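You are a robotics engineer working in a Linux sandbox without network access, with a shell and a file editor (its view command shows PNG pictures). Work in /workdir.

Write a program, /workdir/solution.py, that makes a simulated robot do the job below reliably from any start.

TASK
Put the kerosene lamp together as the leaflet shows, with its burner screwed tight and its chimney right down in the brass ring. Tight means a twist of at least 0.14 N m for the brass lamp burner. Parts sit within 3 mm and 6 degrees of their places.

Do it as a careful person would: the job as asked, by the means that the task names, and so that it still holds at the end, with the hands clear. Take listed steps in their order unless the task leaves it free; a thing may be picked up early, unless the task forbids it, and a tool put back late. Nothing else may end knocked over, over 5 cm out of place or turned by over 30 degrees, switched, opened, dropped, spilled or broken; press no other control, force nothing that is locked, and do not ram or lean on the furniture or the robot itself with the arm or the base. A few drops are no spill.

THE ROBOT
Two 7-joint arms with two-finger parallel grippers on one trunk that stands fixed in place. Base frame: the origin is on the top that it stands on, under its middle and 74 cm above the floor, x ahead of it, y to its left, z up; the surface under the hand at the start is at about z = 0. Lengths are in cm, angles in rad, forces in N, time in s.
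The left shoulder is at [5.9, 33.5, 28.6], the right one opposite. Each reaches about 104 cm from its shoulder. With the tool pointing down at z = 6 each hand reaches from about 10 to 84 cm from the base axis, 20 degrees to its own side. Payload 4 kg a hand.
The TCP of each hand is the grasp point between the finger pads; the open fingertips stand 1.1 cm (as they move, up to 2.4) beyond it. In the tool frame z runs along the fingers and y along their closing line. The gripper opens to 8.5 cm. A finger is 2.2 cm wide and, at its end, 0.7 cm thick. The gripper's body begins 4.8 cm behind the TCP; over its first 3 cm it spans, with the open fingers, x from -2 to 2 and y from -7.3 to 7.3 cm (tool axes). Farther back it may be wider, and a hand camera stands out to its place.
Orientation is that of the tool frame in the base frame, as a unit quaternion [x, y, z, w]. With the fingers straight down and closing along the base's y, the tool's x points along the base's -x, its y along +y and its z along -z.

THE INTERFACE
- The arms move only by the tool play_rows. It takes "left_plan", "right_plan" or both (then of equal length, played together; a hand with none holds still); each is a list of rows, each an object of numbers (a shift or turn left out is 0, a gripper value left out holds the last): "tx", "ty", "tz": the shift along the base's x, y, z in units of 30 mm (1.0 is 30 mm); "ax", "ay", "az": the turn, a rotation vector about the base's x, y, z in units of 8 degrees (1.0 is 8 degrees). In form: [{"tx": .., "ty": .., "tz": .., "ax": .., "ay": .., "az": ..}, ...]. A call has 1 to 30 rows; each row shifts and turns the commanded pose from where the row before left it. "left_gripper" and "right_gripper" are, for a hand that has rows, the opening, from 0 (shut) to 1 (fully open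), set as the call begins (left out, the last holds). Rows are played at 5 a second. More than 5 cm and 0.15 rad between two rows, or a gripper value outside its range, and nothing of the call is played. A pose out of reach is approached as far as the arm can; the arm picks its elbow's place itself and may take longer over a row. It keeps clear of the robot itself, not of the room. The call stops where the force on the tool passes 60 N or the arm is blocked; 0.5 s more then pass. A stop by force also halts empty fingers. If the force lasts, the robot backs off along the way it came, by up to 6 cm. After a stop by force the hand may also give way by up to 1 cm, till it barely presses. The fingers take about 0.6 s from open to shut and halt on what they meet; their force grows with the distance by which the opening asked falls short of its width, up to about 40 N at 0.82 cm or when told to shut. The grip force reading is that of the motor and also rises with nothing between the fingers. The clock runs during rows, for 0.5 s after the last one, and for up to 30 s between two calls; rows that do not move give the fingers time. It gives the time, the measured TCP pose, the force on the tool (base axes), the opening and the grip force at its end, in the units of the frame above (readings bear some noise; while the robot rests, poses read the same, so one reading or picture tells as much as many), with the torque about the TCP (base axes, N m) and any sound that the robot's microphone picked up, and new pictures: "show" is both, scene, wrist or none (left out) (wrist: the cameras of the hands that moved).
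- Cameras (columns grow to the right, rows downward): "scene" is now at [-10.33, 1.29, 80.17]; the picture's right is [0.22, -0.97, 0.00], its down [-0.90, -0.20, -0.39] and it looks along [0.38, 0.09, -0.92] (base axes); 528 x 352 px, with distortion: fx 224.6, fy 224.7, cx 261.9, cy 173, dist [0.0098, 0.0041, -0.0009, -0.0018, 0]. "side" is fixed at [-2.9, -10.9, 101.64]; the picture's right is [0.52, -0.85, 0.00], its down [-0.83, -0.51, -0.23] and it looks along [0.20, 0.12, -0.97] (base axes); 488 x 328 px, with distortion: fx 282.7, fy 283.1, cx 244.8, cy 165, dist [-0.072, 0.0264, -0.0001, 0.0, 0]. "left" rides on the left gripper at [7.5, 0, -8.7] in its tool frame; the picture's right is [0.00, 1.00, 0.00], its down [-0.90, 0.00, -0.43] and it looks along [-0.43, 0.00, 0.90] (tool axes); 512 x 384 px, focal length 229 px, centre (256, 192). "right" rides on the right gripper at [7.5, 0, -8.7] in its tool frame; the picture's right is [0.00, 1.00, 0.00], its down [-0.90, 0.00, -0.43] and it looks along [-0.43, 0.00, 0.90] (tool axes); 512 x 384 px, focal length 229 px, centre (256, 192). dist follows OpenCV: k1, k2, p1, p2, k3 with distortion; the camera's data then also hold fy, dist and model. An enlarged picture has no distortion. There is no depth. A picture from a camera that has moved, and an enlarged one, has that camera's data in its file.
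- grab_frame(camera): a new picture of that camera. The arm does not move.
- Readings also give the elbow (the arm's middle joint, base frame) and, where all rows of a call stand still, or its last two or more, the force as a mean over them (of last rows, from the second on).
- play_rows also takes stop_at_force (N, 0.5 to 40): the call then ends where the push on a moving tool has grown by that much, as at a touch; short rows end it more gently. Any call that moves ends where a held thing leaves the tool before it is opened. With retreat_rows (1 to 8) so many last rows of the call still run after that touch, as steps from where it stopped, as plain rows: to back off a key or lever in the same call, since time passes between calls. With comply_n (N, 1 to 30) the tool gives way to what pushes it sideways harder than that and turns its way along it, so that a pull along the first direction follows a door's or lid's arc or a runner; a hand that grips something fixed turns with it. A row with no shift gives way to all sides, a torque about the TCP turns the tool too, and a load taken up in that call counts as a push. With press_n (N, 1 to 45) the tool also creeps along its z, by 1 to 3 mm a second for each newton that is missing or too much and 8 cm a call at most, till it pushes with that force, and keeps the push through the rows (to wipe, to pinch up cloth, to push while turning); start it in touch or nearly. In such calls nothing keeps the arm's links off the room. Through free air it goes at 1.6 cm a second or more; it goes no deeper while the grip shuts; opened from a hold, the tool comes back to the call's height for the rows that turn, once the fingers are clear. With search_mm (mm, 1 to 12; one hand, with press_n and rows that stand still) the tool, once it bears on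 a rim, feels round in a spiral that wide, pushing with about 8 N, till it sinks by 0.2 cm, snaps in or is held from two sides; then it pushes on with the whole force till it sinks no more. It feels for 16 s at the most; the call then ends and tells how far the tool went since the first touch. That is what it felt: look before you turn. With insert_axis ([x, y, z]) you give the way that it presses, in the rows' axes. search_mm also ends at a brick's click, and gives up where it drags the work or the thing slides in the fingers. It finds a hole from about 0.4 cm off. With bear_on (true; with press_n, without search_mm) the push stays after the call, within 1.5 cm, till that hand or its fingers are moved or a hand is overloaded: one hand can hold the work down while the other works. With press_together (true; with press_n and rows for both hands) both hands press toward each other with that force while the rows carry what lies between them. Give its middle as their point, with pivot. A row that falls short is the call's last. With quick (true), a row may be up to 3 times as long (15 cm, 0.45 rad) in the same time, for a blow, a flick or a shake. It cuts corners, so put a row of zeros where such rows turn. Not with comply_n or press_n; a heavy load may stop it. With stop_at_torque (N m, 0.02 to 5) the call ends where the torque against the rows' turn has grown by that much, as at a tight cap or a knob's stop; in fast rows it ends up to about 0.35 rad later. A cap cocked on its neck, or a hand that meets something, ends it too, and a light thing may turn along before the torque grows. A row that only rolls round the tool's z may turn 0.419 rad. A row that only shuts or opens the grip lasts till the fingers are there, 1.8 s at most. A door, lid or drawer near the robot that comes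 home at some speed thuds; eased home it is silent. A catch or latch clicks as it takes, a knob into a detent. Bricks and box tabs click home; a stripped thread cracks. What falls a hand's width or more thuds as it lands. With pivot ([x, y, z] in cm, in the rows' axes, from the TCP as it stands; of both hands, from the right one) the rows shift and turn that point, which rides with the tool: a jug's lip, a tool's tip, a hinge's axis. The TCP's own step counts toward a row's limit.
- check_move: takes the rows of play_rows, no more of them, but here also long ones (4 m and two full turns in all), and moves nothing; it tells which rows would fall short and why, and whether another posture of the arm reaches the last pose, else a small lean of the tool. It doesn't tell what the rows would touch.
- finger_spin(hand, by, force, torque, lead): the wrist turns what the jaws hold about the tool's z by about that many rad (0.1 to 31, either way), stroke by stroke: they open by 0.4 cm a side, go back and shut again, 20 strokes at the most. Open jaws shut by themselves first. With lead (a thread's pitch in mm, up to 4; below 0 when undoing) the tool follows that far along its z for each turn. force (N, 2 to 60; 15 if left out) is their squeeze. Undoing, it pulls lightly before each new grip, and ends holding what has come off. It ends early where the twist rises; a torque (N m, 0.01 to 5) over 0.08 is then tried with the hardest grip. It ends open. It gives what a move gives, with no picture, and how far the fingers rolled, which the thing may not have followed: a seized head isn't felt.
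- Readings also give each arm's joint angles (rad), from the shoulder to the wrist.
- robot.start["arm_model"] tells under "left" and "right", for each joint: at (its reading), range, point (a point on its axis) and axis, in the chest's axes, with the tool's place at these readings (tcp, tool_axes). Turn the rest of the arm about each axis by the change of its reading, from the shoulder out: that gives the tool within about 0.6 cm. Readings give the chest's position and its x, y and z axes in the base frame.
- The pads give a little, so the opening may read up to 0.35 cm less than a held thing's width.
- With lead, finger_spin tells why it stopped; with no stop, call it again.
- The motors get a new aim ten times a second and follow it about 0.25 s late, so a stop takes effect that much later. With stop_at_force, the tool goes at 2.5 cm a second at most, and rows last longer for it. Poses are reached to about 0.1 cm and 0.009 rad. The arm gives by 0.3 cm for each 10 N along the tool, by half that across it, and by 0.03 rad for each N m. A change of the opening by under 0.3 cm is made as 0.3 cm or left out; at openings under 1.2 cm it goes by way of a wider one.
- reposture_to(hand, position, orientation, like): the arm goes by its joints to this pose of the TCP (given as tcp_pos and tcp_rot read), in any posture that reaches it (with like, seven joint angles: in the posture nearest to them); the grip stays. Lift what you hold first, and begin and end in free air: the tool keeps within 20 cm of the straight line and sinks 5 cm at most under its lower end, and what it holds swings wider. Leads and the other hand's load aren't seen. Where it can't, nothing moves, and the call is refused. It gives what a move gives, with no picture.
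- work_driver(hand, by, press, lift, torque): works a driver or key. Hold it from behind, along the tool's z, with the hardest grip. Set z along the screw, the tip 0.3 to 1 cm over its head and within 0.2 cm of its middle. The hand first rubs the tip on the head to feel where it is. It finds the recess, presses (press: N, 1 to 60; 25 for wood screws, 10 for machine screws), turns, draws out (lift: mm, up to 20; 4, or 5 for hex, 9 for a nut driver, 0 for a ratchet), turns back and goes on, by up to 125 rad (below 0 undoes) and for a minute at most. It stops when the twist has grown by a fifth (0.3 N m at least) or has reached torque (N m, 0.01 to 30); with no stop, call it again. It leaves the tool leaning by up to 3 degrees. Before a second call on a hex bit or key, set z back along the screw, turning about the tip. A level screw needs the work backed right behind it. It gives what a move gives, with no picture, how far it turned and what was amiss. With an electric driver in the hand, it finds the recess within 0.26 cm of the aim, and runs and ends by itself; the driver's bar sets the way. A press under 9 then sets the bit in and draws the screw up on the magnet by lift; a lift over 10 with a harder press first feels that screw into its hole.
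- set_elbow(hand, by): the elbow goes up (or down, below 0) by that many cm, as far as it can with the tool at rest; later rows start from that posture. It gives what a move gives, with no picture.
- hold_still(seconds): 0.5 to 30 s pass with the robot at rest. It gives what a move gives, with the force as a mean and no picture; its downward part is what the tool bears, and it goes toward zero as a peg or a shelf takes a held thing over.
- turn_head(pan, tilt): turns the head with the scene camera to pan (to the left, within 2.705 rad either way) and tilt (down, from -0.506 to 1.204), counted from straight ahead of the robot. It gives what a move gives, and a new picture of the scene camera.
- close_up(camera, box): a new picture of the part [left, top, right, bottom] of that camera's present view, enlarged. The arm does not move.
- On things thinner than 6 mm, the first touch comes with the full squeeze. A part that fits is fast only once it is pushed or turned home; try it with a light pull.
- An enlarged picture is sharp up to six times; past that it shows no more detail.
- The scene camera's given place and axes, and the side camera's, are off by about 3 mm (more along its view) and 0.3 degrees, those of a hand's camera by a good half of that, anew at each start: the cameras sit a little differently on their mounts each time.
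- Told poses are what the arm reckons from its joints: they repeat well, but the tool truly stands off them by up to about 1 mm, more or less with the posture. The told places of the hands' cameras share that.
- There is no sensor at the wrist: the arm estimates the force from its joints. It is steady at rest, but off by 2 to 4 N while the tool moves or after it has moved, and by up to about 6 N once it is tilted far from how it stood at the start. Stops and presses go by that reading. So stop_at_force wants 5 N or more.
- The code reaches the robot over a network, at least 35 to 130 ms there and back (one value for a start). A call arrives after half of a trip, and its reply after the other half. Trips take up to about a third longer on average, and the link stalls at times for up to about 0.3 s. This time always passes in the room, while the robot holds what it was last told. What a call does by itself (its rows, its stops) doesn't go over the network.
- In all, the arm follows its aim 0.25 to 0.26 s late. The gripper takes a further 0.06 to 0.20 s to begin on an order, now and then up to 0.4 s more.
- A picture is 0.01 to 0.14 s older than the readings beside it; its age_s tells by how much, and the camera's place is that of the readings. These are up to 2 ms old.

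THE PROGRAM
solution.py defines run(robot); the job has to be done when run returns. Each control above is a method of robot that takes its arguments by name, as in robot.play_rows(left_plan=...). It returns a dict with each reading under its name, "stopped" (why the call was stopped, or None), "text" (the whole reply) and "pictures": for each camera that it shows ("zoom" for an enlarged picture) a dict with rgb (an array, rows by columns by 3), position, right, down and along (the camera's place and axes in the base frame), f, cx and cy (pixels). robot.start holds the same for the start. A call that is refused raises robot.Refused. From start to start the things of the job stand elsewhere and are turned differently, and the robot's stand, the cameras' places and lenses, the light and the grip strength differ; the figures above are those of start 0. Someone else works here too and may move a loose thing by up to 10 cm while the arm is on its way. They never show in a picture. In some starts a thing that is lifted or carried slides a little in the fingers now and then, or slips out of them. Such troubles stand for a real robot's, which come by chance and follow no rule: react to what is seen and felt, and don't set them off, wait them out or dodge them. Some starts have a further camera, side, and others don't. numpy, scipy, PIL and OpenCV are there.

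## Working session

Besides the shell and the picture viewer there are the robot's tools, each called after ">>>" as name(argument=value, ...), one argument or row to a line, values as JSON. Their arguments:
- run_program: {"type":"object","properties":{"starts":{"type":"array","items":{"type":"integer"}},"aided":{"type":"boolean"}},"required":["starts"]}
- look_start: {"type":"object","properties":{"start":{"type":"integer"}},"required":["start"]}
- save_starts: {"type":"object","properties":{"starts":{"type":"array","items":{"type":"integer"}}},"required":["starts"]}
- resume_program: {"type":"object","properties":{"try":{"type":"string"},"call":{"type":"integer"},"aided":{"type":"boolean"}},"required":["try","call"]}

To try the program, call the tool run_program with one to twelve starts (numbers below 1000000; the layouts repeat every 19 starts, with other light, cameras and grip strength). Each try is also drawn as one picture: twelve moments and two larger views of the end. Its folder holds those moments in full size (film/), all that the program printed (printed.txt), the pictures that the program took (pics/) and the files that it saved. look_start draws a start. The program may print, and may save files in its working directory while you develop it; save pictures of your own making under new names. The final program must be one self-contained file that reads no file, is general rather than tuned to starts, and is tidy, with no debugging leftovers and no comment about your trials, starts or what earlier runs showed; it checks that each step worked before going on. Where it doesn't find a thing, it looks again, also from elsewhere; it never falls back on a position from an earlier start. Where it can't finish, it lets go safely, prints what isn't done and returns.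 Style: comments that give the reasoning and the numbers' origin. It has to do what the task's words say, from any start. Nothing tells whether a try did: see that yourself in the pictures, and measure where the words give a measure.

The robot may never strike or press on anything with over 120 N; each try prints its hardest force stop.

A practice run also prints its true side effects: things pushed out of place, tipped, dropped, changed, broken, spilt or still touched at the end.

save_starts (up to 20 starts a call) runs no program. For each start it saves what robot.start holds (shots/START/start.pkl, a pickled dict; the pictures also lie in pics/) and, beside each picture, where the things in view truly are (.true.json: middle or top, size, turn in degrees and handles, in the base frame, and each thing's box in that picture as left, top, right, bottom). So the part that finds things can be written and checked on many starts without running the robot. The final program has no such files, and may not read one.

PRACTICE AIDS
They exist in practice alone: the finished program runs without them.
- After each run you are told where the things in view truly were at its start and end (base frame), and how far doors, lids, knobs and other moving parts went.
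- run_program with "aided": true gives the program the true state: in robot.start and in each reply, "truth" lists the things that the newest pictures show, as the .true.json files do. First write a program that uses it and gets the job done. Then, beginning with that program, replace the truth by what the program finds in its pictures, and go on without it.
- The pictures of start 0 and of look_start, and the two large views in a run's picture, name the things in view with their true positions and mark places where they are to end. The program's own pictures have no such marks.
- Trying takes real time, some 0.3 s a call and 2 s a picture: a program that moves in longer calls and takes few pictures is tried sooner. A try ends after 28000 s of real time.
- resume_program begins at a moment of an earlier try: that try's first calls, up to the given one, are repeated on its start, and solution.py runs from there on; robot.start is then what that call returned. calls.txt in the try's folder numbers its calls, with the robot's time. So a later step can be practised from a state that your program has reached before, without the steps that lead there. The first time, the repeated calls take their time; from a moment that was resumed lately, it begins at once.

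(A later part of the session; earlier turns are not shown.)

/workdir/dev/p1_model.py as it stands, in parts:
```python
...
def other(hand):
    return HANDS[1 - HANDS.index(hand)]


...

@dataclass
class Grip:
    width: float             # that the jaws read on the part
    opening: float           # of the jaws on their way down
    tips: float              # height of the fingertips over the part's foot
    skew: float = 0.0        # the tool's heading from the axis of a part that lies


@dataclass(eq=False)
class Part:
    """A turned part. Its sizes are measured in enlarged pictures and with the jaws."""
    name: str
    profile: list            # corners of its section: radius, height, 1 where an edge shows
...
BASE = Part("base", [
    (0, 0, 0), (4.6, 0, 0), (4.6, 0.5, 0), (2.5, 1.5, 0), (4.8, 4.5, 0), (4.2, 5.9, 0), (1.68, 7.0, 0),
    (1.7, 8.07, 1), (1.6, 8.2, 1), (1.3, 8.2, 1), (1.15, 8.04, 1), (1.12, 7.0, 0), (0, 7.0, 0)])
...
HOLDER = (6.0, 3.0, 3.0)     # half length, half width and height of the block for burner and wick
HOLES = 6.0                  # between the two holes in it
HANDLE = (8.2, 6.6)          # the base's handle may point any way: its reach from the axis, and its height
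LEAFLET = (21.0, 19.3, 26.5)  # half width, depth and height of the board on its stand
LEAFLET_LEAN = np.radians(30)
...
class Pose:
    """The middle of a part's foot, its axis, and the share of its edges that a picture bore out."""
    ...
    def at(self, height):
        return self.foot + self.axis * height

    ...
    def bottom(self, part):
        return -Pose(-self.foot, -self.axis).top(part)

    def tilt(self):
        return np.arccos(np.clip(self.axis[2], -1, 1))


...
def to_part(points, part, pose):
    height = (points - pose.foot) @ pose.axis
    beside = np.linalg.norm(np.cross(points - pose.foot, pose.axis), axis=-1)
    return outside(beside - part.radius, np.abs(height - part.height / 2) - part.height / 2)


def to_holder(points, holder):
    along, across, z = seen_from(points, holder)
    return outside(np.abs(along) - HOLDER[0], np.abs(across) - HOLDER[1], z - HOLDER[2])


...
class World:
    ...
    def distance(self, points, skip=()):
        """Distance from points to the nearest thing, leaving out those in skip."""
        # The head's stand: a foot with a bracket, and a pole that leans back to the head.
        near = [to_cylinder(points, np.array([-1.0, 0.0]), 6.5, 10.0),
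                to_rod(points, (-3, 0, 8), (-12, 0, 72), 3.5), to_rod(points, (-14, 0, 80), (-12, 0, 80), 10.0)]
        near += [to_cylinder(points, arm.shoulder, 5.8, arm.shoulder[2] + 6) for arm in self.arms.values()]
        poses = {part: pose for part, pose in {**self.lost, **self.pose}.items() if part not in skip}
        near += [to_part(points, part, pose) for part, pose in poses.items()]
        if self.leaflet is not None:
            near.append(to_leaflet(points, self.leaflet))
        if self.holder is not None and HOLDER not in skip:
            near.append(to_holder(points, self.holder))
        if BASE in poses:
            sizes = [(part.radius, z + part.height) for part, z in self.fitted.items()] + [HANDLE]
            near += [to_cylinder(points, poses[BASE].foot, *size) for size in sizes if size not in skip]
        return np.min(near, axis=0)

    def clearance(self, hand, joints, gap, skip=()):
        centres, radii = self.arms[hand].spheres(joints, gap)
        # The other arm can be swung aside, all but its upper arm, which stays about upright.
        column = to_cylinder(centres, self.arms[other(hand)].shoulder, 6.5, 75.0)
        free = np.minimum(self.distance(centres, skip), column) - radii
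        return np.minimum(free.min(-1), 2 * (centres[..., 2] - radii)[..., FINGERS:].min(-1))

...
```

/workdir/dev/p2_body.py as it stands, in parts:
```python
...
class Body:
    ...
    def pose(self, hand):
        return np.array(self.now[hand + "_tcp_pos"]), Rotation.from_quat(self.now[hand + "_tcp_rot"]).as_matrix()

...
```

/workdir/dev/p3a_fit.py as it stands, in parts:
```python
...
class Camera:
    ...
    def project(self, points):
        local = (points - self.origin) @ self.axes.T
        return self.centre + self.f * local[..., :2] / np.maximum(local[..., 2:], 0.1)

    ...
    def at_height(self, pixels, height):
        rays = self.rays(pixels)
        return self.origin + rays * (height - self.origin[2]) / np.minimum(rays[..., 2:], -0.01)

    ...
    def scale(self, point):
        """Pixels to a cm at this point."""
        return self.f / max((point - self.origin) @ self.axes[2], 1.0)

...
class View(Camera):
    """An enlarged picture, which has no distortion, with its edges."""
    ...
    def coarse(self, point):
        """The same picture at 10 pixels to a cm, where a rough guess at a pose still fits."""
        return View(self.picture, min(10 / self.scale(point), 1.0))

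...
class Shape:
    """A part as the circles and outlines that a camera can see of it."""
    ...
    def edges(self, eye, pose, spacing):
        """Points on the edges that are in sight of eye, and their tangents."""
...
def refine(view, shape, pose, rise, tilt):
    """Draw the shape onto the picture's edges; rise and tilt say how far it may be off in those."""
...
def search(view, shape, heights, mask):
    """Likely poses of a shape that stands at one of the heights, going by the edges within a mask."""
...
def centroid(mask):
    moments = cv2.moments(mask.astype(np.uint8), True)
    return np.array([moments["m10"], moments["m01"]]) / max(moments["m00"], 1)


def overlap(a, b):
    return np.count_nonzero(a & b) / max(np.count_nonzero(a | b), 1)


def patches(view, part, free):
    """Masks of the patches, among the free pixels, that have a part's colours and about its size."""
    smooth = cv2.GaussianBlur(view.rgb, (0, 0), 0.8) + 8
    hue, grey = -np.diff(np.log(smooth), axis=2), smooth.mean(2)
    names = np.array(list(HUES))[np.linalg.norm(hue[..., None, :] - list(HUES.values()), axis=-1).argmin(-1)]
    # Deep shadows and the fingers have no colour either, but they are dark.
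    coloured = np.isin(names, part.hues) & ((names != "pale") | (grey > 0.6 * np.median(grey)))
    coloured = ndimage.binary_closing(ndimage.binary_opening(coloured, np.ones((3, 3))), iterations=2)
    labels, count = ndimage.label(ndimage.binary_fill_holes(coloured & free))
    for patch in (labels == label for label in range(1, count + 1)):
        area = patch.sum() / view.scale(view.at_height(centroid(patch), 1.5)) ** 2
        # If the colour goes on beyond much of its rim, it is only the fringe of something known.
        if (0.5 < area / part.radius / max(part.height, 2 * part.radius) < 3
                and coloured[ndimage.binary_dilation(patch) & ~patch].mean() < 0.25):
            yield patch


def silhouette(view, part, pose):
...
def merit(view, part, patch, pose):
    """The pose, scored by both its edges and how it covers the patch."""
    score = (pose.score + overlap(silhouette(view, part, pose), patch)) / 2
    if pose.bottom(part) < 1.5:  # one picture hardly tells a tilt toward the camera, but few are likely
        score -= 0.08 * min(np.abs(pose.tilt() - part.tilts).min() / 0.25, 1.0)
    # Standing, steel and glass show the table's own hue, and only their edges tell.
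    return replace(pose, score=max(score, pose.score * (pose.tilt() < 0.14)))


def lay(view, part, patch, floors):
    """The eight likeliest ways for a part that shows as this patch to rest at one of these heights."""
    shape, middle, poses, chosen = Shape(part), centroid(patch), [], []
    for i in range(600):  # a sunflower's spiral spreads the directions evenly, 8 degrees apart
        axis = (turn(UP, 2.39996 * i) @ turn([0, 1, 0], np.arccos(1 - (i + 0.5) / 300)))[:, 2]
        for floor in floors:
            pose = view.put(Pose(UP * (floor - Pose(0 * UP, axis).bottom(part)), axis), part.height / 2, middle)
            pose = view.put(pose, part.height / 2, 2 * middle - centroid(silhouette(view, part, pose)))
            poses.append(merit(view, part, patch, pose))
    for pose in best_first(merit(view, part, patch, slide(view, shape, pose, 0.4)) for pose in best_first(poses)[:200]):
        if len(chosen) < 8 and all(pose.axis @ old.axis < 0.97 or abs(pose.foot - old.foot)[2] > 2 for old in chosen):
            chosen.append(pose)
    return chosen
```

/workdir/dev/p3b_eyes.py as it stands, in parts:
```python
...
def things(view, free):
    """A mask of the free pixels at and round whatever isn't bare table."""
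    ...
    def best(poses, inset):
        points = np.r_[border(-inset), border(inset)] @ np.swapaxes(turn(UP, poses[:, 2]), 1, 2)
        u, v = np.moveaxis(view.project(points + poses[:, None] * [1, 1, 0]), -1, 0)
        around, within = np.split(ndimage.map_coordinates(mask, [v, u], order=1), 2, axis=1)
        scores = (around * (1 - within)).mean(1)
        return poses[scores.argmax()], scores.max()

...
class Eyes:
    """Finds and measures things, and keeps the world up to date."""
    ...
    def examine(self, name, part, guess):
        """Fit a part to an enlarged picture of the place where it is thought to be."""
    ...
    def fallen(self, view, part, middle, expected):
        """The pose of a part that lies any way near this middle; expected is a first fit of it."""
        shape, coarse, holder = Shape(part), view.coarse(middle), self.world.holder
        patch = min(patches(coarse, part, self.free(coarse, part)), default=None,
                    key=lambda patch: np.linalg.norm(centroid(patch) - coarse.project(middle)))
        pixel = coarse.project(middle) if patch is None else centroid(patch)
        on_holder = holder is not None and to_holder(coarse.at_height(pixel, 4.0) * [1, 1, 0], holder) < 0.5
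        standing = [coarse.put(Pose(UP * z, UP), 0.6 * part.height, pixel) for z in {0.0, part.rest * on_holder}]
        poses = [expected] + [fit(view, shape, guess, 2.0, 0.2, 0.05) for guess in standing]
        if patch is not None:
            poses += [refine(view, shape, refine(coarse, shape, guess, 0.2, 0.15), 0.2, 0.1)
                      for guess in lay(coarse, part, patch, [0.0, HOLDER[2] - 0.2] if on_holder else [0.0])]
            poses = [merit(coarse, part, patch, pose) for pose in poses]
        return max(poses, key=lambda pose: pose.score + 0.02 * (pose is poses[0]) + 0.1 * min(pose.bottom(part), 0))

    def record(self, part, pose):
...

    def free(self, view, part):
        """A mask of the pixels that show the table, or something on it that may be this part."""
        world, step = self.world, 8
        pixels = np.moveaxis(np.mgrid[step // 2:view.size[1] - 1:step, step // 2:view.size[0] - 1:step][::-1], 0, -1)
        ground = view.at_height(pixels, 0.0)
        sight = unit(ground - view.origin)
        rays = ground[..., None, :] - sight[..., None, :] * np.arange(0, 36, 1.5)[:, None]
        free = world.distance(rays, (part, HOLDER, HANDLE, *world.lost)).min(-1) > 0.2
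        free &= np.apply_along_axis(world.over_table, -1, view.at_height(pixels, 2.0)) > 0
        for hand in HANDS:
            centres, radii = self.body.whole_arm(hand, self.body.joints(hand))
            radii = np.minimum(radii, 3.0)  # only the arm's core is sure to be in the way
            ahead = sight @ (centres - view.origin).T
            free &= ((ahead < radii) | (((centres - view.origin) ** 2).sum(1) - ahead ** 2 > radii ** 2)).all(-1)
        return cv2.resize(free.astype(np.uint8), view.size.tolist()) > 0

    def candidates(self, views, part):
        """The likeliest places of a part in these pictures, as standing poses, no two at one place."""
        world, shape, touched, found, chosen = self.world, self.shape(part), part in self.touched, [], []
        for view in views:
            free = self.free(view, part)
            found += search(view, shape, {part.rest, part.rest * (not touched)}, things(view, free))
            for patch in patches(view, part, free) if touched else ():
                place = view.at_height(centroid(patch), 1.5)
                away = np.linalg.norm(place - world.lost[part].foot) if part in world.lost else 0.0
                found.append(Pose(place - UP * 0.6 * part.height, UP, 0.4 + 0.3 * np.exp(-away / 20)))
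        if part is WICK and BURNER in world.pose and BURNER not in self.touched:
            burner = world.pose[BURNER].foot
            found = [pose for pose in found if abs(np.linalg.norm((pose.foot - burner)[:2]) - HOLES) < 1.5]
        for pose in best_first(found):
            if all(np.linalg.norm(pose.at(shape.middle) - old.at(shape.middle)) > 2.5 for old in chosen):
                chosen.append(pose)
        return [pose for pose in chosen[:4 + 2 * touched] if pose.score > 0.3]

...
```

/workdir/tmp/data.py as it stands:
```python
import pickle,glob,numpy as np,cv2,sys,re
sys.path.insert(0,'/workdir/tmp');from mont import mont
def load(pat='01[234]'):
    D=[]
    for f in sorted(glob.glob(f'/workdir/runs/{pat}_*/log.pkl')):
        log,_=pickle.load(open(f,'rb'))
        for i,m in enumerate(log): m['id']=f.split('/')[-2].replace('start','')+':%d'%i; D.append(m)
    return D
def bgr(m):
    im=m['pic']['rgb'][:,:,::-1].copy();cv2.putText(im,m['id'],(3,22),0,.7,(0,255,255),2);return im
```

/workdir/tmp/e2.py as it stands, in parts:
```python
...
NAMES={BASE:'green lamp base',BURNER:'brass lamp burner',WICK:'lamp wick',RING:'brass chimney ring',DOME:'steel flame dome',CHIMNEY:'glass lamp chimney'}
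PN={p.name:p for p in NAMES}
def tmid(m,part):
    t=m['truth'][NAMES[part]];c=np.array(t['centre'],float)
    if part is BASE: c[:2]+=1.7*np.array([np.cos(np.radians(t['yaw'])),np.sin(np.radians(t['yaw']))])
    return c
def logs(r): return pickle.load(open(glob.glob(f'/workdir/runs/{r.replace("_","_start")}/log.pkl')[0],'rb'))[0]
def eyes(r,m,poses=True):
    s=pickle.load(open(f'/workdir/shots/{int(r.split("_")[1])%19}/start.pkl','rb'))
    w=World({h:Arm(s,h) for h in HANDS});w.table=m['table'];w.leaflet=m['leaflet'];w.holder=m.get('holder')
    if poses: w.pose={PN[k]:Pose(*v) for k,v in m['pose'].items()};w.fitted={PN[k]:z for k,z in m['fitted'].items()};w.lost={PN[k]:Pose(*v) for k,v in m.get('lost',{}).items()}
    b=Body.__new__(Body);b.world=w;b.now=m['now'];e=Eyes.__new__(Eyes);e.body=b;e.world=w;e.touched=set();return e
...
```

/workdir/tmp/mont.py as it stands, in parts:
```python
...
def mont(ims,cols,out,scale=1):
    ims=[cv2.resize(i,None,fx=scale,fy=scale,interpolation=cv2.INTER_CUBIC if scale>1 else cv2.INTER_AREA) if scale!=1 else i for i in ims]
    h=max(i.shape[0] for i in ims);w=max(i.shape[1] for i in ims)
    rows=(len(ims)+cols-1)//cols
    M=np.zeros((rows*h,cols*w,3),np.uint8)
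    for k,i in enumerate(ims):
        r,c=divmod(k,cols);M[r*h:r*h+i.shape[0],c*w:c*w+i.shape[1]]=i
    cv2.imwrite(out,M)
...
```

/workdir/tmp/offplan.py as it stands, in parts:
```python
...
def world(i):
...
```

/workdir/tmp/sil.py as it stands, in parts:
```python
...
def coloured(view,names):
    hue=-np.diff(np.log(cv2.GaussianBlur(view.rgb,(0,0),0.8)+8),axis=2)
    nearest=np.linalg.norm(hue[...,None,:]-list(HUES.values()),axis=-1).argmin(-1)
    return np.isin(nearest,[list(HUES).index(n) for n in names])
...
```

```bash
cd /workdir; cat tmp/fall.py tmp/sil.py 2>/dev/null | head -80; grep -n "DROP\|examine\|TROUBLE" runs/020_start34/trace.txt | cut -c1-190 | sed -n 1,40p
```

```text
import sys,os;os.environ.setdefault('SRC','p1_model p2_body p3a_fit p3b_eyes')
sys.path.insert(0,'/workdir/tmp')
from e2 import *
import e2
def cases(pat='018'):
    out=[]
    for f in sorted(glob.glob(f'/workdir/runs/{pat}_*/log.pkl')):
        r=f.split('/')[-2].replace('start','');L=pickle.load(open(f,'rb'))[0];cur=None;key=None
        for i,m in enumerate(L):
            m['id']=f'{r}:{i}'
            if m['tag'] and m['tag'][0][0]=='fallen':
                k=tuple(m['tag'][0][1])
                if k!=key: cur=dict(run=r,part=PN[k[0]],hand=k[1],head=[],wrist=[],close=[]);out.append(cur);key=k
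                cur['close' if m['tag'][-1][0]=='close' else 'head' if m['cam']=='scene' else 'wrist'].append(m)
                cur['truth']=m['truth'];cur['c']=tmid(m,cur['part']);cur['tilt']=m['truth'][NAMES[cur['part']]]['tilt']
    return out
if __name__=='__main__':
    C=cases();print(len(C),[len(c['close']) for c in C])
    for name,ps in (('a',(BURNER,DOME)),('b',(WICK,CHIMNEY))):
        mont([bgr(m) for c in C for m in c['close'] if c['part'] in ps],6,f'/workdir/tmp/{name}.png',.55)
from fall import *
HUES = {"table": (-0.25, -0.21), "pale": (-0.04, 0.0), "wood": (0.26, 0.34), "green": (-0.45, 0.3), "brass": (0.25, 0.8)}
COL={BURNER:['brass'],RING:['brass'],WICK:['pale','brass'],DOME:['pale'],CHIMNEY:['pale']}
def coloured(view,names):
    hue=-np.diff(np.log(cv2.GaussianBlur(view.rgb,(0,0),0.8)+8),axis=2)
    nearest=np.linalg.norm(hue[...,None,:]-list(HUES.values()),axis=-1).argmin(-1)
    return np.isin(nearest,[list(HUES).index(n) for n in names])
def free_mask(self,view):
    world, step = self.world, 6
    pixels = np.moveaxis(np.mgrid[step // 2:view.size[1] - 1:step, step // 2:view.size[0] - 1:step][::-1], 0, -1)
    ground = view.at_height(pixels, 0.0)
    sight = unit(ground - view.origin)
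    rays = ground[..., None, :] - sight[..., None, :] * np.arange(0, 36, 1.5)[:, None]
    free = world.distance(rays, (HOLDER, HANDLE, *world.lost)).min(-1) > 0.0
    free &= np.apply_along_axis(world.over_table, -1, view.at_height(pixels, 2.0)) > 0
    for hand in HANDS:
        centres, radii = self.body.world.arms[hand].spheres(self.body.joints(hand),self.body.gap(hand))
        radii = np.minimum(radii, 3.0)
        ahead = sight @ (centres - view.origin).T
        free &= ((ahead < radii) | (((centres - view.origin) ** 2).sum(1) - ahead ** 2 > radii ** 2)).all(-1)
    return cv2.resize(free.astype(np.uint8), view.size.tolist())
def blobs(e,view,part):
    mask=coloured(view,COL[part])*free_mask(e,view)
    mask=ndimage.binary_fill_holes(ndimage.binary_closing(ndimage.binary_opening(mask,np.ones((3,3))),iterations=2))
    lab,n=ndimage.label(mask);out=[]
    for i in range(1,n+1):
        b=lab==i;px=np.argwhere(b).mean(0)[::-1];p=view.at_height(px,1.5);area=b.sum()/view.scale(p)**2
        if .3<area/AREA[part]<2.2: out.append((b,p,area))
    return out,mask
AREA={BURNER:9.5,WICK:6.5,RING:19,DOME:8.5,CHIMNEY:68}
k=np.arange(600)+.5;zz=1-2*k/600
AXES=np.c_[np.sqrt(1-zz**2)*np.cos(2.39996*k),np.sqrt(1-zz**2)*np.sin(2.39996*k),zz]
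def silhouette(view,part,pose):
    r,z,_=part.profile.T;ring=turn(UP,YAWS)[:,:,0]@righting(pose.axis)
    px=np.round(view.project(pose.foot+z[:,None,None]*pose.axis+r[:,None,None]*ring)*8).astype(np.int32)
    d=np.zeros(view.size[::-1],np.uint8)
    for i in range(len(px)-1): cv2.fillConvexPoly(d,cv2.convexHull(px[i:i+2].reshape(-1,2)),1,cv2.LINE_8,3)
    return d
def centroid(m):
    M=cv2.moments(m.astype(np.uint8),True);return np.array([M['m10'],M['m01']])/max(M['m00'],1)
def iou(a,b): return np.count_nonzero(a&b)/np.count_nonzero(a|b)
def lay(view,part,blob,floors):
    out=[];c=centroid(blob);blob=blob.astype(np.uint8)
    for axis in AXES:
        for fl in floors:
            p=Pose(np.zeros(3),axis);p=view.put(Pose(UP*(fl-p.bottom(part)),axis),part.height/2,c)
            p=view.put(p,part.height/2,2*c-centroid(silhouette(view,part,p)))
            p.score=iou(silhouette(view,part,p),blob);out.append(p)
    return best_first(out)
def solve(e,view,part,where,verbose=False):
    cv=view.coarse(where);B,mask=blobs(e,cv,part)
    if not B: return None,mask
    b,p,_=min(B,key=lambda x:np.linalg.norm(x[1]-where))
    floors=[0.0]+([2.8] if e.world.holder is not None and to_holder(p,e.world.holder)<1.5 else [])
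    L=lay(cv,part,b,floors);ch=[]
    for q in L:
        if all(q.axis@o.axis<.95 or abs(q.bottom(part)-o.bottom(part))>1 for o in ch): ch.append(q)
        if len(ch)==8:break
    sh=Shape(part);R=[]
    for q in ch:
7: 17  23.6 p8     examine -> scene base 0.64 foot [ 19.75 -12.75  -0.15] tilt 0.0 ERR [ 0.14  0.33 -0.15] ttilt 0 guess 0.86
8: 18  23.6 p9     examine -> scene ring 0.78 foot [ 22.86 -24.87  -0.26] tilt 0.0 ERR [ 0.36  0.33 -0.31] ttilt 0 guess 0.89
9: 19  23.6 p10    examine -> scene chimney 0.79 foot [ 35.83 -23.49  -0.21] tilt 0.0 ERR [ 0.33  0.31 -0.21] ttilt 0 guess 0.81
10: 20  23.6 p11    examine -> scene dome 0.74 foot [23.84 11.01  0.1 ] tilt 0.0 ERR [0.04 0.21 0.1 ] ttilt 0 guess 0.60
11: 21  23.6 p12    examine -> scene burner 0.66 foot [22.23 25.97  2.23] tilt 0.0 ERR [ 0.03  0.27 -0.12] ttilt 0 guess 0.57
12: 22  23.6 p13    examine -> scene wick 0.51 foot [23.49 20.11  0.6 ] tilt 0.5 ERR [0.06 0.3  0.  ] ttilt 0 guess 0.49
13: 23  23.6 p14    examine -> scene wick 0.17 foot [17.56 26.22  0.62] tilt 1.5 ERR [-5.91  6.35  0.01] ttilt 0 guess 0.33
15: 26  34.5 p15     examine -> right burner 0.61 foot [22.32 25.85  2.6 ] tilt 0.0 ERR [0.12 0.15 0.25] ttilt 0 guess 0.66
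16: 28  36.1 p16     examine -> right burner 0.62 foot [22.3  25.8   2.13] tilt 0.0 ERR [ 0.1   0.1  -0.22] ttilt 0 guess 0.61
18: 32  43.5 p16   DROP burner at [23.47 22.46 15.45]
21: 38  54.7 p17    examine -> scene burner 0.20 foot [22.71 21.27 -0.02] tilt 0.7 ERR [ 0.63 -0.31 -3.17] ttilt 43 guess 0.00
23: 45  54.7 p24    examine -> scene burner 0.19 foot [22.04 25.77  0.01] tilt 2.1 ERR [ 0.01  4.13 -3.14] ttilt 43 guess 0.44
24: 46  54.7 p25    examine -> scene burner 0.18 foot [21.15 24.79  2.29] tilt 1.4 ERR [-0.91  3.21 -0.86] ttilt 43 guess 0.43
25: 47  54.7 p26    examine -> scene burner 0.24 foot [21.92 21.72  2.31] tilt 1.6 ERR [-0.23  0.14 -0.84] ttilt 43 guess 0.38
26: 48  54.7 p27    examine -> scene burner 0.25 foot [21.85 21.62  2.33] tilt 1.8 ERR [-0.27  0.09 -0.82] ttilt 43 guess 0.35
27: 49  54.7 p28    examine -> scene burner 0.12 foot [22.24 17.37  0.01] tilt 0.9 ERR [ 0.12 -4.25 -3.14] ttilt 43 guess 0.35
28: 50  54.7 p29    examine -> scene burner 0.13 foot [20.96 16.91  2.3 ] tilt 1.2 ERR [-1.17 -4.72 -0.85] ttilt 43 guess 0.35
29: 51  54.7 p30    examine -> right burner 0.17 foot [23.1  20.68 -0.  ] tilt 1.3 ERR [ 0.98 -0.96 -3.16] ttilt 43 guess 0.00
31: 56  54.7 p35    examine -> right burner 0.19 foot [22.  22.   2.3] tilt 1.3 ERR [-0.05  0.41 -0.85] ttilt 43 guess 0.30
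33: 58  59.3 p36    examine -> scene burner 0.20 foot [22.68 21.3  -0.03] tilt 1.1 ERR [ 0.62 -0.3  -3.18] ttilt 43 guess 0.00
35: 65  59.3 p43    examine -> scene burner 0.19 foot [22.11 25.78  0.01] tilt 1.5 ERR [ 0.04  4.14 -3.14] ttilt 43 guess 0.44
36: 66  59.3 p44    examine -> scene burner 0.20 foot [21.45 24.88  2.3 ] tilt 1.3 ERR [-0.65  3.33 -0.85] ttilt 43 guess 0.44
37: 67  59.3 p45    examine -> scene burner 0.24 foot [21.93 21.72  2.31] tilt 1.6 ERR [-0.22  0.14 -0.84] ttilt 43 guess 0.38
38: 68  59.3 p46    examine -> scene burner 0.24 foot [21.89 21.67  2.31] tilt 1.4 ERR [-0.24  0.11 -0.84] ttilt 43 guess 0.36
39: 69  59.3 p47    examine -> scene burner 0.12 foot [22.29 17.4   0.01] tilt 1.2 ERR [ 0.15 -4.22 -3.14] ttilt 43 guess 0.35
40: 70  59.3 p48    examine -> scene burner 0.14 foot [20.97 16.95  2.3 ] tilt 1.6 ERR [-1.15 -4.71 -0.85] ttilt 43 guess 0.35
41: 71  59.3 p49    examine -> left burner 0.17 foot [23.12 20.66  0.04] tilt 1.1 ERR [ 0.99 -0.97 -3.12] ttilt 43 guess 0.00
43: 76  59.3 p54    examine -> left burner 0.14 foot [23.37 25.9   2.28] tilt 1.1 ERR [ 1.29  4.26 -0.87] ttilt 43 guess 0.44
44: 77  59.3 p55    examine -> left burner 0.15 foot [22.16 25.58 -0.  ] tilt 0.6 ERR [ 0.06  3.95 -3.15] ttilt 43 guess 0.40
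45: 78  59.3 p56    examine -> left burner 0.18 foot [20.59 17.76 -0.02] tilt 2.0 ERR [-1.45 -3.89 -3.17] ttilt 43 guess 0.34
46: 79  59.3 p57    examine -> left burner 0.16 foot [22.22 18.44  2.29] tilt 1.1 ERR [ 0.11 -3.12 -0.87] ttilt 43 guess 0.31
48: 82  69.0 p58    examine -> scene burner 0.20 foot [22.73 21.27 -0.03] tilt 0.9 ERR [ 0.65 -0.31 -3.18] ttilt 43 guess 0.00
50: 89  69.0 p65    examine -> scene burner 0.20 foot [21.43 24.87  2.32] tilt 1.5 ERR [-0.66  3.32 -0.83] ttilt 43 guess 0.44
51: 90  69.0 p66    examine -> scene burner 0.19 foot [22.05 25.81  0.01] tilt 2.4 ERR [ 0.01  4.14 -3.14] ttilt 43 guess 0.43
52: 91  69.0 p67    examine -> scene burner 0.25 foot [21.9  21.71  2.31] tilt 1.3 ERR [-0.23  0.14 -0.84] ttilt 43 guess 0.37
53: 92  69.0 p68    examine -> scene burner 0.24 foot [21.89 21.68  2.31] tilt 1.4 ERR [-0.24  0.12 -0.84] ttilt 43 guess 0.36
54: 93  69.0 p69    examine -> scene burner 0.13 foot [20.9  16.87  2.3 ] tilt 1.0 ERR [-1.19 -4.76 -0.85] ttilt 43 guess 0.35
55: 94  69.0 p70    examine -> scene burner 0.13 foot [22.36 17.23  0.01] tilt 0.5 ERR [ 0.28 -4.37 -3.14] ttilt 43 guess 0.35
56: 95  69.0 p71    examine -> right burner 0.14 foot [26.42 19.14 -0.01] tilt 0.9 ERR [ 4.28 -2.47 -3.16] ttilt 43 guess 0.00
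59:104  78.2 p78    examine -> scene burner 0.20 foot [22.68 21.3  -0.03] tilt 0.7 ERR [ 0.6  -0.3  -3.18] ttilt 43 guess 0.00
```

```bash
cd /workdir; cat tmp/e2.py | head -50; python - <<'E'
import re
p='/workdir/dev/p1_model.py';s=open(p).read()
s=s.replace('''HANDLE = (8.2, 6.6)          # the base's handle may point any way: its reach from the axis, and its height
''','''NECK, BELLY = (1.7, 8.2), (4.8, 6.6)  # the base as cylinders: radius and height
HANDLE = (8.2, 6.6)          # likewise its handle, which may point any way
''')
s=s.replace('''        near += [to_part(points, part, pose) for part, pose in poses.items()]
''','''        near += [to_part(points, part, pose) for part, pose in poses.items() if part is not BASE]
''')
s=s.replace("for part, z in self.fitted.items()] + [HANDLE]","for part, z in self.fitted.items()] + [NECK, BELLY, HANDLE]")
s=s.replace("self.arms[other(hand)].shoulder, 6.5, 75.0)","self.arms[other(hand)].shoulder, 8.0, 75.0)")
open(p,'w').write(s)

p='/workdir/dev/p3a_fit.py';s=open(p).read()
s=s.replace('''def overlap(a, b):
    return np.count_nonzero(a & b) / max(np.count_nonzero(a | b), 1)


def patches(view, part, free):
    """Masks of the patches, among the free pixels, that have a part's colours and about its size."""''','''@dataclass
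class Patch:
    """Pixels of one colour; free are all those at which something known isn't in the way."""
    mask: np.ndarray
    free: np.ndarray

    def overlap(self, mask):
        return np.count_nonzero(self.mask & mask) / np.count_nonzero(self.mask | mask & self.free)


def patches(view, part, free):
    """The patches, among the free pixels, that have a part's colours and about its size."""''')
s=s.replace('''    for patch in (labels == label for label in range(1, count + 1)):
        area = patch.sum() / view.scale(view.at_height(centroid(patch), 1.5)) ** 2
''','''    for mask in (labels == label for label in range(1, count + 1)):
        area = mask.sum() / view.scale(view.at_height(centroid(mask), 1.5)) ** 2
''')
s=s.replace('''                and coloured[ndimage.binary_dilation(patch) & ~patch].mean() < 0.25):
            yield patch''','''                and coloured[ndimage.binary_dilation(mask) & ~mask].mean() < 0.4):
            yield Patch(mask, free)''')
s=s.replace("overlap(silhouette(view, part, pose), patch)","patch.overlap(silhouette(view, part, pose))")
s=s.replace("Shape(part), centroid(patch), [], []","Shape(part), centroid(patch.mask), [], []")
open(p,'w').write(s)

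p='/workdir/dev/p3b_eyes.py';s=open(p).read()
s=s.replace('''        patch = min(patches(coarse, part, self.free(coarse, part)), default=None,
                    key=lambda patch: np.linalg.norm(centroid(patch) - coarse.project(middle)))
        pixel = coarse.project(middle) if patch is None else centroid(patch)
''','''        patch = min(patches(coarse, part, self.free(coarse, part, BELLY)), default=None,
                    key=lambda patch: np.linalg.norm(centroid(patch.mask) - coarse.project(middle)))
        pixel = coarse.project(middle) if patch is None else centroid(patch.mask)
''')
s=s.replace('''        return max(poses, key=lambda pose: pose.score + 0.02 * (pose is poses[0]) + 0.1 * min(pose.bottom(part), 0))
''','''
        def belief(pose):
            """Nothing sinks into the table or the holder, and little lands on its head."""
            sunk = max(-pose.bottom(part), 0) + (on_holder and to_holder(pose.at(part.height / 2), holder) < -0.5)
            return pose.score + 0.02 * (pose is poses[0]) - 0.1 * sunk - 0.04 * (pose.tilt() > 2.8)
        return max(poses, key=belief)
''')
s=s.replace('''    def free(self, view, part):
        """A mask of the pixels that show the table, or something on it that may be this part."""''','''    def free(self, view, *skip):
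        """A mask of the pixels that show the table, with nothing known in the way but what is in skip."""''')
s=s.replace("(part, HOLDER, HANDLE, *world.lost)","(*skip, HOLDER, HANDLE, *world.lost)")
s=s.replace('''            free = self.free(view, part)
            found += search(view, shape, {part.rest, part.rest * (not touched)}, things(view, free))
            for patch in patches(view, part, free) if touched else ():
                place = view.at_height(centroid(patch), 1.5)
''','''            found += search(view, shape, {part.rest, part.rest * (not touched)}, things(view, self.free(view, part)))
            # It may lie right against the lamp's belly, which is green and so can't be taken for it.
            for patch in patches(view, part, self.free(view, part, BELLY)) if touched else ():
                place = view.at_height(centroid(patch.mask), 1.5)
''')
open(p,'w').write(s)
E
cd tmp; python show.py 020_34:17 020_34:26 020_34:35 020_34:55 020_26:20 020_26:30 020_26:40 020_26:50; grep -n "DROP\|examine\|TROUBLE" ../runs/020_start26/trace.txt | cut -c1-170 | sed -n 9,24p;  grep -n "DROP\|examine\|TROUBLE" ../runs/020_start27/trace.txt | cut -c1-170 | sed -n 8,16p
```

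```text
import sys,os;os.environ['SRC']='p1_model p2_body p3a_fit p3b_eyes'
sys.path.insert(0,'/workdir/tmp')
from data import *
import time
for f in os.environ['SRC'].split(): exec(open(f'/workdir/dev/{f}.py').read())
np.set_printoptions(precision=2,suppress=True,linewidth=200)
NAMES={BASE:'green lamp base',BURNER:'brass lamp burner',WICK:'lamp wick',RING:'brass chimney ring',DOME:'steel flame dome',CHIMNEY:'glass lamp chimney'}
PN={p.name:p for p in NAMES}
def tmid(m,part):
    t=m['truth'][NAMES[part]];c=np.array(t['centre'],float)
    if part is BASE: c[:2]+=1.7*np.array([np.cos(np.radians(t['yaw'])),np.sin(np.radians(t['yaw']))])
    return c
def logs(r): return pickle.load(open(glob.glob(f'/workdir/runs/{r.replace("_","_start")}/log.pkl')[0],'rb'))[0]
def eyes(r,m,poses=True):
    s=pickle.load(open(f'/workdir/shots/{int(r.split("_")[1])%19}/start.pkl','rb'))
    w=World({h:Arm(s,h) for h in HANDS});w.table=m['table'];w.leaflet=m['leaflet'];w.holder=m.get('holder')
    if poses: w.pose={PN[k]:Pose(*v) for k,v in m['pose'].items()};w.fitted={PN[k]:z for k,z in m['fitted'].items()};w.lost={PN[k]:Pose(*v) for k,v in m.get('lost',{}).items()}
    b=Body.__new__(Body);b.world=w;b.now=m['now'];e=Eyes.__new__(Eyes);e.body=b;e.world=w;e.touched=set();return e
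def masked(e,v):
    k=things(v,e.free(v,BASE));im=v.picture['rgb'][:,:,::-1].copy();im[k==0]//=3;return im
if __name__=='__main__':
    for r in range(19,31):
        r=f'015_{r}';L=logs(r);T=[m for m in L[:9] if m['tag'][-1][0]=='tiles'];e=eyes(r,T[0],False);V=[View(m['pic']) for m in T];o=[];t0=time.time()
        if r=='015_30':mont([masked(e,v) for v in V],3,'/workdir/tmp/a.png')
        for p in SOUGHT:
            c=e.candidates(V,p);t=tmid(T[-1],p);o.append(p.name+' '+','.join('%.2f%s'%(q.score,'*' if np.linalg.norm(q.at(p.height/2)-t)<1.5 else '') for q in c))
            e.record(p,Pose(t-UP*p.height/2,UP))
        print(r,' | '.join(o),'%.1fs'%(time.time()-t0))
    L=logs('015_25');ims=[]
    for a,b in ((107,113),):
        e=eyes('015_25',L[a]);e.touched={CHIMNEY};V=[View(m['pic']) for m in L[a:b]];t0=time.time();c=e.candidates(V,CHIMNEY);t=tmid(L[b],CHIMNEY)
        print(a,t,[('%.2f'%q.score,(q.at(7)-t).round(0)) for q in c],'%.1fs'%(time.time()-t0));ims+=[masked(e,v) for v in V]
    mont(ims,6,'/workdir/tmp/b.png',.6)
17: 31  43.8 p15   DROP burner at [33.78 29.48 15.49]
20: 37  52.6 p16    examine -> scene burner 0.34 foot [32.64 28.38 -0.12] tilt 1.7 ERR [-0.52 -1.43  0.13] ttilt 90 guess 0.00
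22: 44  52.6 p23    examine -> scene burner 0.15 foot [35.63 44.79  2.31] tilt 0.6 ERR [ 2.55 15.    2.56] ttilt 90 guess 0.36
23: 45  52.6 p24    examine -> scene burner 0.15 foot [35.63 44.85  2.32] tilt 0.8 ERR [ 2.53 15.02  2.57] ttilt 90 guess 0.35
24: 46  52.6 p25    examine -> scene burner 0.20 foot [38.57 42.34 -0.03] tilt 1.9 ERR [ 5.54 12.52  0.22] ttilt 90 guess 0.31
25: 47  52.6 p26    examine -> left burner 0.14 foot [33.2  28.33 -0.  ] tilt 0.7 ERR [ 0.12 -1.45  0.25] ttilt 90 guess 0.00
27: 54  52.6 p33    examine -> left burner 0.20 foot [36.94 46.18  0.07] tilt 2.3 ERR [ 3.89 16.32  0.32] ttilt 90 guess 0.38
28: 55  52.6 p34    examine -> left burner 0.18 foot [34.35 29.7   2.31] tilt 1.2 ERR [ 1.26 -0.06  2.56] ttilt 90 guess 0.33
30: 57  58.0 p35    examine -> scene burner 0.33 foot [32.64 28.38 -0.12] tilt 1.9 ERR [-0.52 -1.43  0.13] ttilt 90 guess 0.00
32: 64  58.0 p42    examine -> scene burner 0.17 foot [37.19 46.43  0.04] tilt 0.5 ERR [ 4.09 16.61  0.29] ttilt 90 guess 0.36
33: 65  58.0 p43    examine -> scene burner 0.16 foot [35.61 44.76  2.31] tilt 0.8 ERR [ 2.53 14.98  2.56] ttilt 90 guess 0.35
34: 66  58.0 p44    examine -> scene burner 0.19 foot [38.61 42.34 -0.04] tilt 1.5 ERR [ 5.56 12.53  0.21] ttilt 90 guess 0.32
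37: 73  66.7 p49    examine -> scene burner 0.34 foot [32.66 28.38 -0.13] tilt 2.1 ERR [-0.51 -1.42  0.12] ttilt 90 guess 0.00
39: 80  66.7 p56    examine -> scene burner 0.17 foot [37.2  46.42  0.04] tilt 0.5 ERR [ 4.09 16.6   0.29] ttilt 90 guess 0.35
40: 81  66.7 p57    examine -> scene burner 0.15 foot [35.63 44.81  2.32] tilt 0.1 ERR [ 2.53 15.01  2.57] ttilt 90 guess 0.34
41: 82  66.7 p58    examine -> scene burner 0.20 foot [38.58 42.35 -0.04] tilt 1.8 ERR [ 5.54 12.53  0.21] ttilt 90 guess 0.32
15: 25  33.3 p15     examine -> right burner 0.67 foot [10.84 15.96  2.21] tilt 0.0 ERR [-0.16 -0.04 -0.14] ttilt 0 guess 0.55
16: 27  34.8 p16     examine -> right burner 0.68 foot [10.85 15.91  2.26] tilt 0.0 ERR [-0.15 -0.09 -0.09] ttilt 0 guess 0.67
17: 30  40.5 p16    DROP burner at [10.8  15.85 14.51]
18: 32  42.7 p16    TROUBLE in pick the right hand stopped on its way: stopped: the held thing left the tool
21: 37  53.0 p17    examine -> scene burner 0.77 foot [11.73 15.81  4.19] tilt 176.7 ERR [ 0.72 -0.22 -2.26] ttilt 0 guess 0.00
22: 37  53.0 p17     TROUBLE in picking no hand can get at the burner
24: 37  53.0 p17     TROUBLE in picking no hand can get at the burner
26: 37  53.0 p17     TROUBLE in picking no hand can get at the burner
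28: 37  53.0 p17     TROUBLE in picking no hand can get at the burner
```

View /workdir/tmp/a.png

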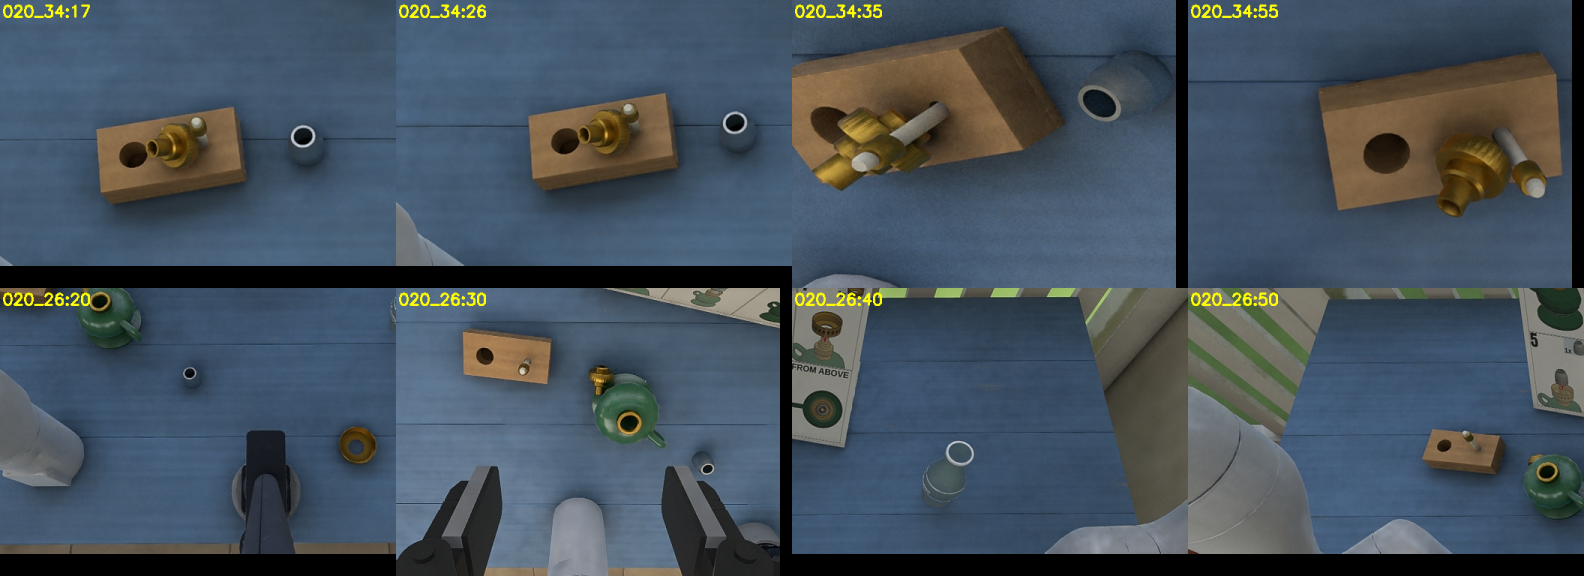

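```bash
cd /workdir/tmp; cat > redo.py <<'E'
from e2 import *
# replays Eyes.examine on logged pictures: run:pic ...
ims=[]
for a in sys.argv[1:]:
    r,i=a.split(':');m=logs(r)[int(i)];m['id']=a;e=eyes(r,m);tag=[t for t in m['tag'] if t[0]=='examine'][-1][1]
    part=PN[tag[1]];e.touched={part};v=View(m['pic']);e.zoom=lambda *a:v
    p=e.examine(tag[0],part,Pose(*tag[2]));im=bgr(m)
    cs,_=cv2.findContours(silhouette(v,part,p).astype(np.uint8),cv2.RETR_EXTERNAL,cv2.CHAIN_APPROX_NONE);cv2.drawContours(im,cs,-1,(0,0,255),2);ims.append(im)
    print(a,part.name,'%.2f tilt %.0f (%s)'%(p.score,np.degrees(p.tilt()),m['truth'][NAMES[part]]['tilt']),p.at(part.height/2)-tmid(m,part))
mont(ims,4,'/workdir/tmp/a.png',.7)
E
python redo.py 020_34:17 020_34:26 020_34:30 020_34:49 020_26:16 020_26:26 020_26:34 020_27:17
```

```text
020_34:17 burner 0.74 tilt 43 (43) [ 0.04  0.25 -0.13]
020_34:26 burner 0.74 tilt 43 (43) [ 0.04  0.26 -0.16]
020_34:30 burner 0.16 tilt 1 (43) [ 2.21 -3.14 -0.84]
020_34:49 burner 0.74 tilt 42 (43) [-0.2  -0.06 -0.18]
020_26:16 burner 0.34 tilt 2 (90) [-0.52 -1.43  0.13]
020_26:26 burner 0.46 tilt 44 (90) [ 0.24 -0.09  0.45]
020_26:34 burner 0.45 tilt 91 (90) [ 0.09 -0.13  0.02]
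020_27:17 burner 0.77 tilt 1 (0) [ 0.58 -0.38 -0.02]
```

View /workdir/tmp/a.png

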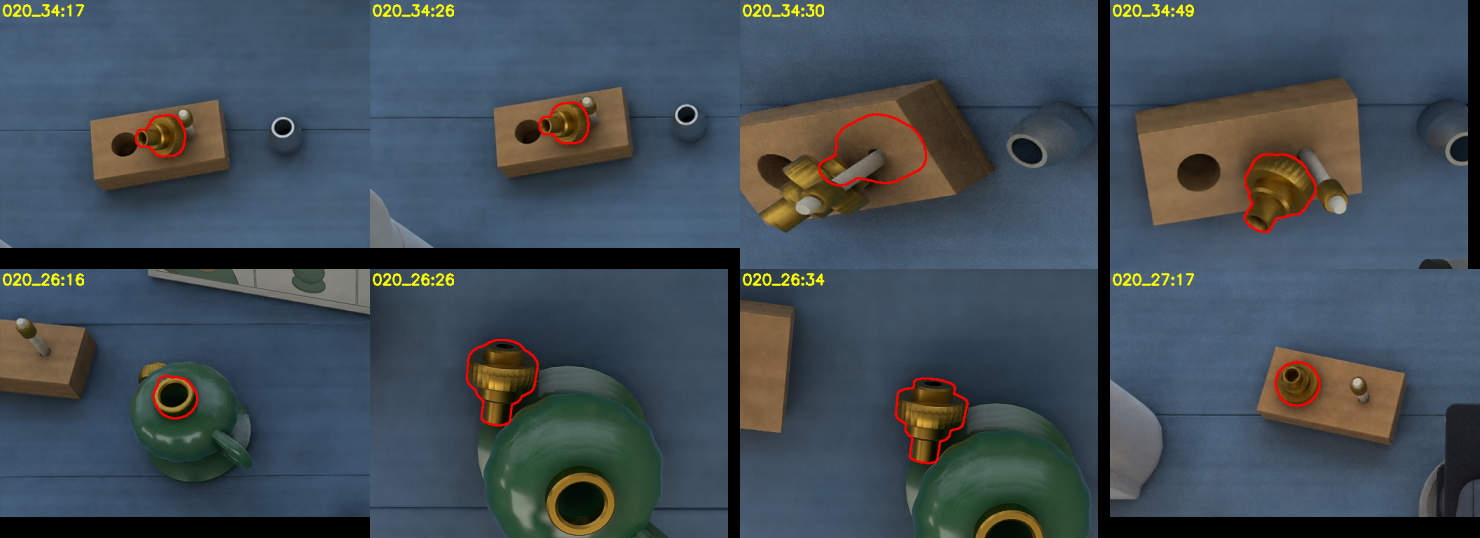

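```bash
cd /workdir/tmp; cat > pm.py <<'E'
from e2 import *
ims=[]
for a in sys.argv[1:]:
    r,i=a.split(':');m=logs(r)[int(i)];m['id']=a;e=eyes(r,m);tag=[t for t in m['tag'] if t[0]=='examine'][-1][1]
    part=PN[tag[1]];e.touched={part};v=View(m['pic']);c=v.coarse(tmid(m,part));f=e.free(c,part,BELLY)
    im=c.rgb[:,:,::-1].astype(np.uint8).copy();im[~f]//=3
    for p in patches(c,part,f): im[p.mask]=im[p.mask]//2+np.uint8([0,0,120])
    ims.append(cv2.resize(im,(512,384),interpolation=0))
    px=c.project(tmid(m,part)).astype(int);sm=cv2.GaussianBlur(c.rgb,(0,0),.8)+8;h=-np.diff(np.log(sm),axis=2)
    print(a);print(np.round(h[px[1]-4,px[0]-20:px[0]+20:3].T,2));print(sm[px[1]-4,px[0]-20:px[0]+20:3].T.astype(int))
mont(ims,4,'/workdir/tmp/a.png',.8)
E
python pm.py 020_26:26 020_26:34 020_34:30
```

```text
020_26:26
[[-0.2  -0.17  0.12  0.24  0.26  0.26  0.26  0.25  0.25  0.24  0.23  0.22  0.2   0.13]
 [-0.17 -0.13  0.47  0.85  0.9   0.89  0.91  0.92  0.95  0.96  1.    1.03  1.01  0.84]]
[[ 54  53  67 108 151 149 130 115 104  98  88  81  73  61]
 [ 67  63  59  85 116 115 100  89  81  77  71  65  60  54]
 [ 79  72  37  36  47  47  40  35  31  29  26  23  21  23]]
020_26:34
[[-0.21 -0.11  0.18  0.25  0.26  0.26  0.26  0.26  0.24  0.24  0.23  0.23  0.21  0.05]
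 [-0.17 -0.05  0.65  0.87  0.9   0.91  0.93  0.93  0.95  0.97  0.97  1.    0.99  0.78]]
[[ 54  58  75 127 147 139 121 112 103  97  90  83  73  55]
 [ 66  65  63  98 113 107  93  87  81  76  72  66  59  52]
 [ 78  68  33  41  46  43  36  34  31  29  27  24  22  24]]
020_34:30
[[0.22 0.21 0.21 0.21 0.22 0.19 0.18 0.2  0.2  0.18 0.16 0.16 0.13 0.13]
 [0.35 0.65 0.82 0.83 0.86 0.72 0.78 0.9  0.92 0.88 0.8  0.8  0.41 0.38]]
[[125 106 130 135  97 107  89  86  80  73  68  63  72  62]
 [101  86 105 109  78  88  74  71  65  61  58  54  63  54]
 [ 71  45  46  47  32  43  34  28  26  25  26  24  42  37]]
```

View /workdir/tmp/a.png

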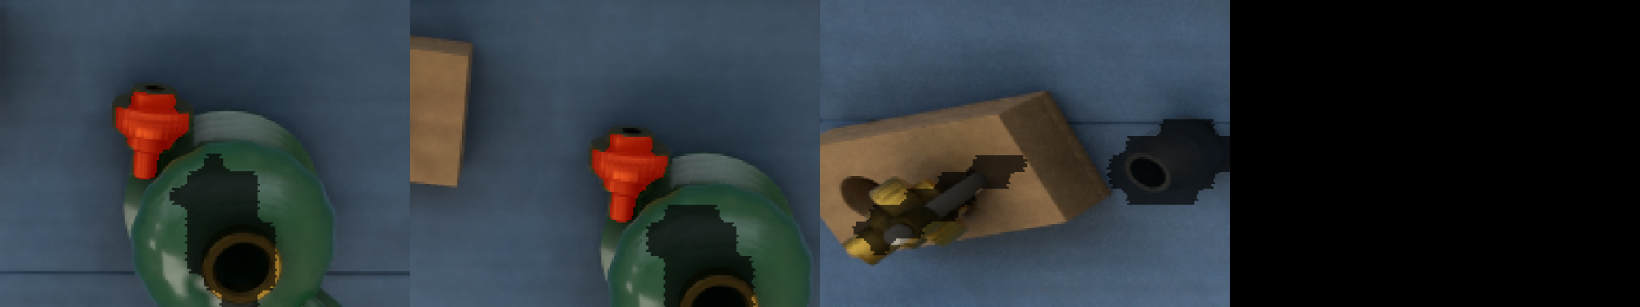

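```bash
cd /workdir/tmp; cat > pm2.py <<'E'
from e2 import *
ims=[]
for a in sys.argv[1:]:
    r,i=a.split(':');m=logs(r)[int(i)];m['id']=a;e=eyes(r,m);tag=[t for t in m['tag'] if t[0]=='examine'][-1][1]
    part=PN[tag[1]];e.touched={part};v=View(m['pic']);c=v.coarse(tmid(m,part));f=e.free(c,part,BELLY);sh=Shape(part)
    p=next(patches(c,part,f));print(a,v.scale(tmid(m,part)),tmid(m,part))
    for g in lay(c,part,p,[0.]):
        q=refine(v,sh,refine(c,sh,g,.2,.15),.2,.1);print('  %.2f t%3.0f -> edge %.2f iou %.2f t%3.0f bot %.2f'%(g.score,np.degrees(g.tilt()),q.score,p.overlap(silhouette(c,part,q)),np.degrees(q.tilt()),q.bottom(part)))
        if abs(q.tilt()-1.57)<.2: best=q
    im=bgr(m);pts,tg=sh.edges(v.origin,best,3/v.scale(best.foot));px=v.project(pts)
    im=cv2.resize(im,None,fx=3,fy=3)
    for u in px: cv2.circle(im,tuple((u*3+1).astype(int).tolist()),1,(0,0,255),-1)
    u=(v.project(best.at(2))*3).astype(int);ims.append(im[u[1]-250:u[1]+250,u[0]-250:u[0]+250])
mont(ims,4,'/workdir/tmp/a.png',1)
E
python pm2.py 020_26:26 020_26:34
```

```text
020_26:26 26.745505103652754 [33.1 29.8  1.8]
  0.54 t 44 -> edge 0.26 iou 0.67 t 44 bot 0.02
  0.52 t115 -> edge 0.27 iou 0.64 t116 bot -0.03
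  0.50 t 81 -> edge 0.25 iou 0.74 t 75 bot -0.01
  0.48 t117 -> edge 0.28 iou 0.58 t120 bot -0.07
  0.48 t 98 -> edge 0.32 iou 0.69 t 94 bot -0.06
  0.47 t 43 -> edge 0.22 iou 0.60 t 42 bot -0.04
  0.47 t174 -> edge 0.29 iou 0.60 t177 bot 0.06
  0.47 t 44 -> edge 0.17 iou 0.63 t 44 bot -0.01
020_26:34 26.74551454615886 [33.1 29.8  1.8]
  0.53 t115 -> edge 0.29 iou 0.63 t117 bot -0.06
  0.52 t 44 -> edge 0.24 iou 0.67 t 44 bot 0.00
  0.50 t 81 -> edge 0.28 iou 0.75 t 74 bot -0.06
  0.48 t117 -> edge 0.20 iou 0.57 t115 bot 0.03
  0.48 t 98 -> edge 0.39 iou 0.69 t 91 bot -0.01
  0.47 t 44 -> edge 0.17 iou 0.61 t 50 bot -0.02
  0.47 t116 -> edge 0.21 iou 0.58 t118 bot -0.03
  0.47 t 43 -> edge 0.22 iou 0.59 t 42 bot -0.05
```

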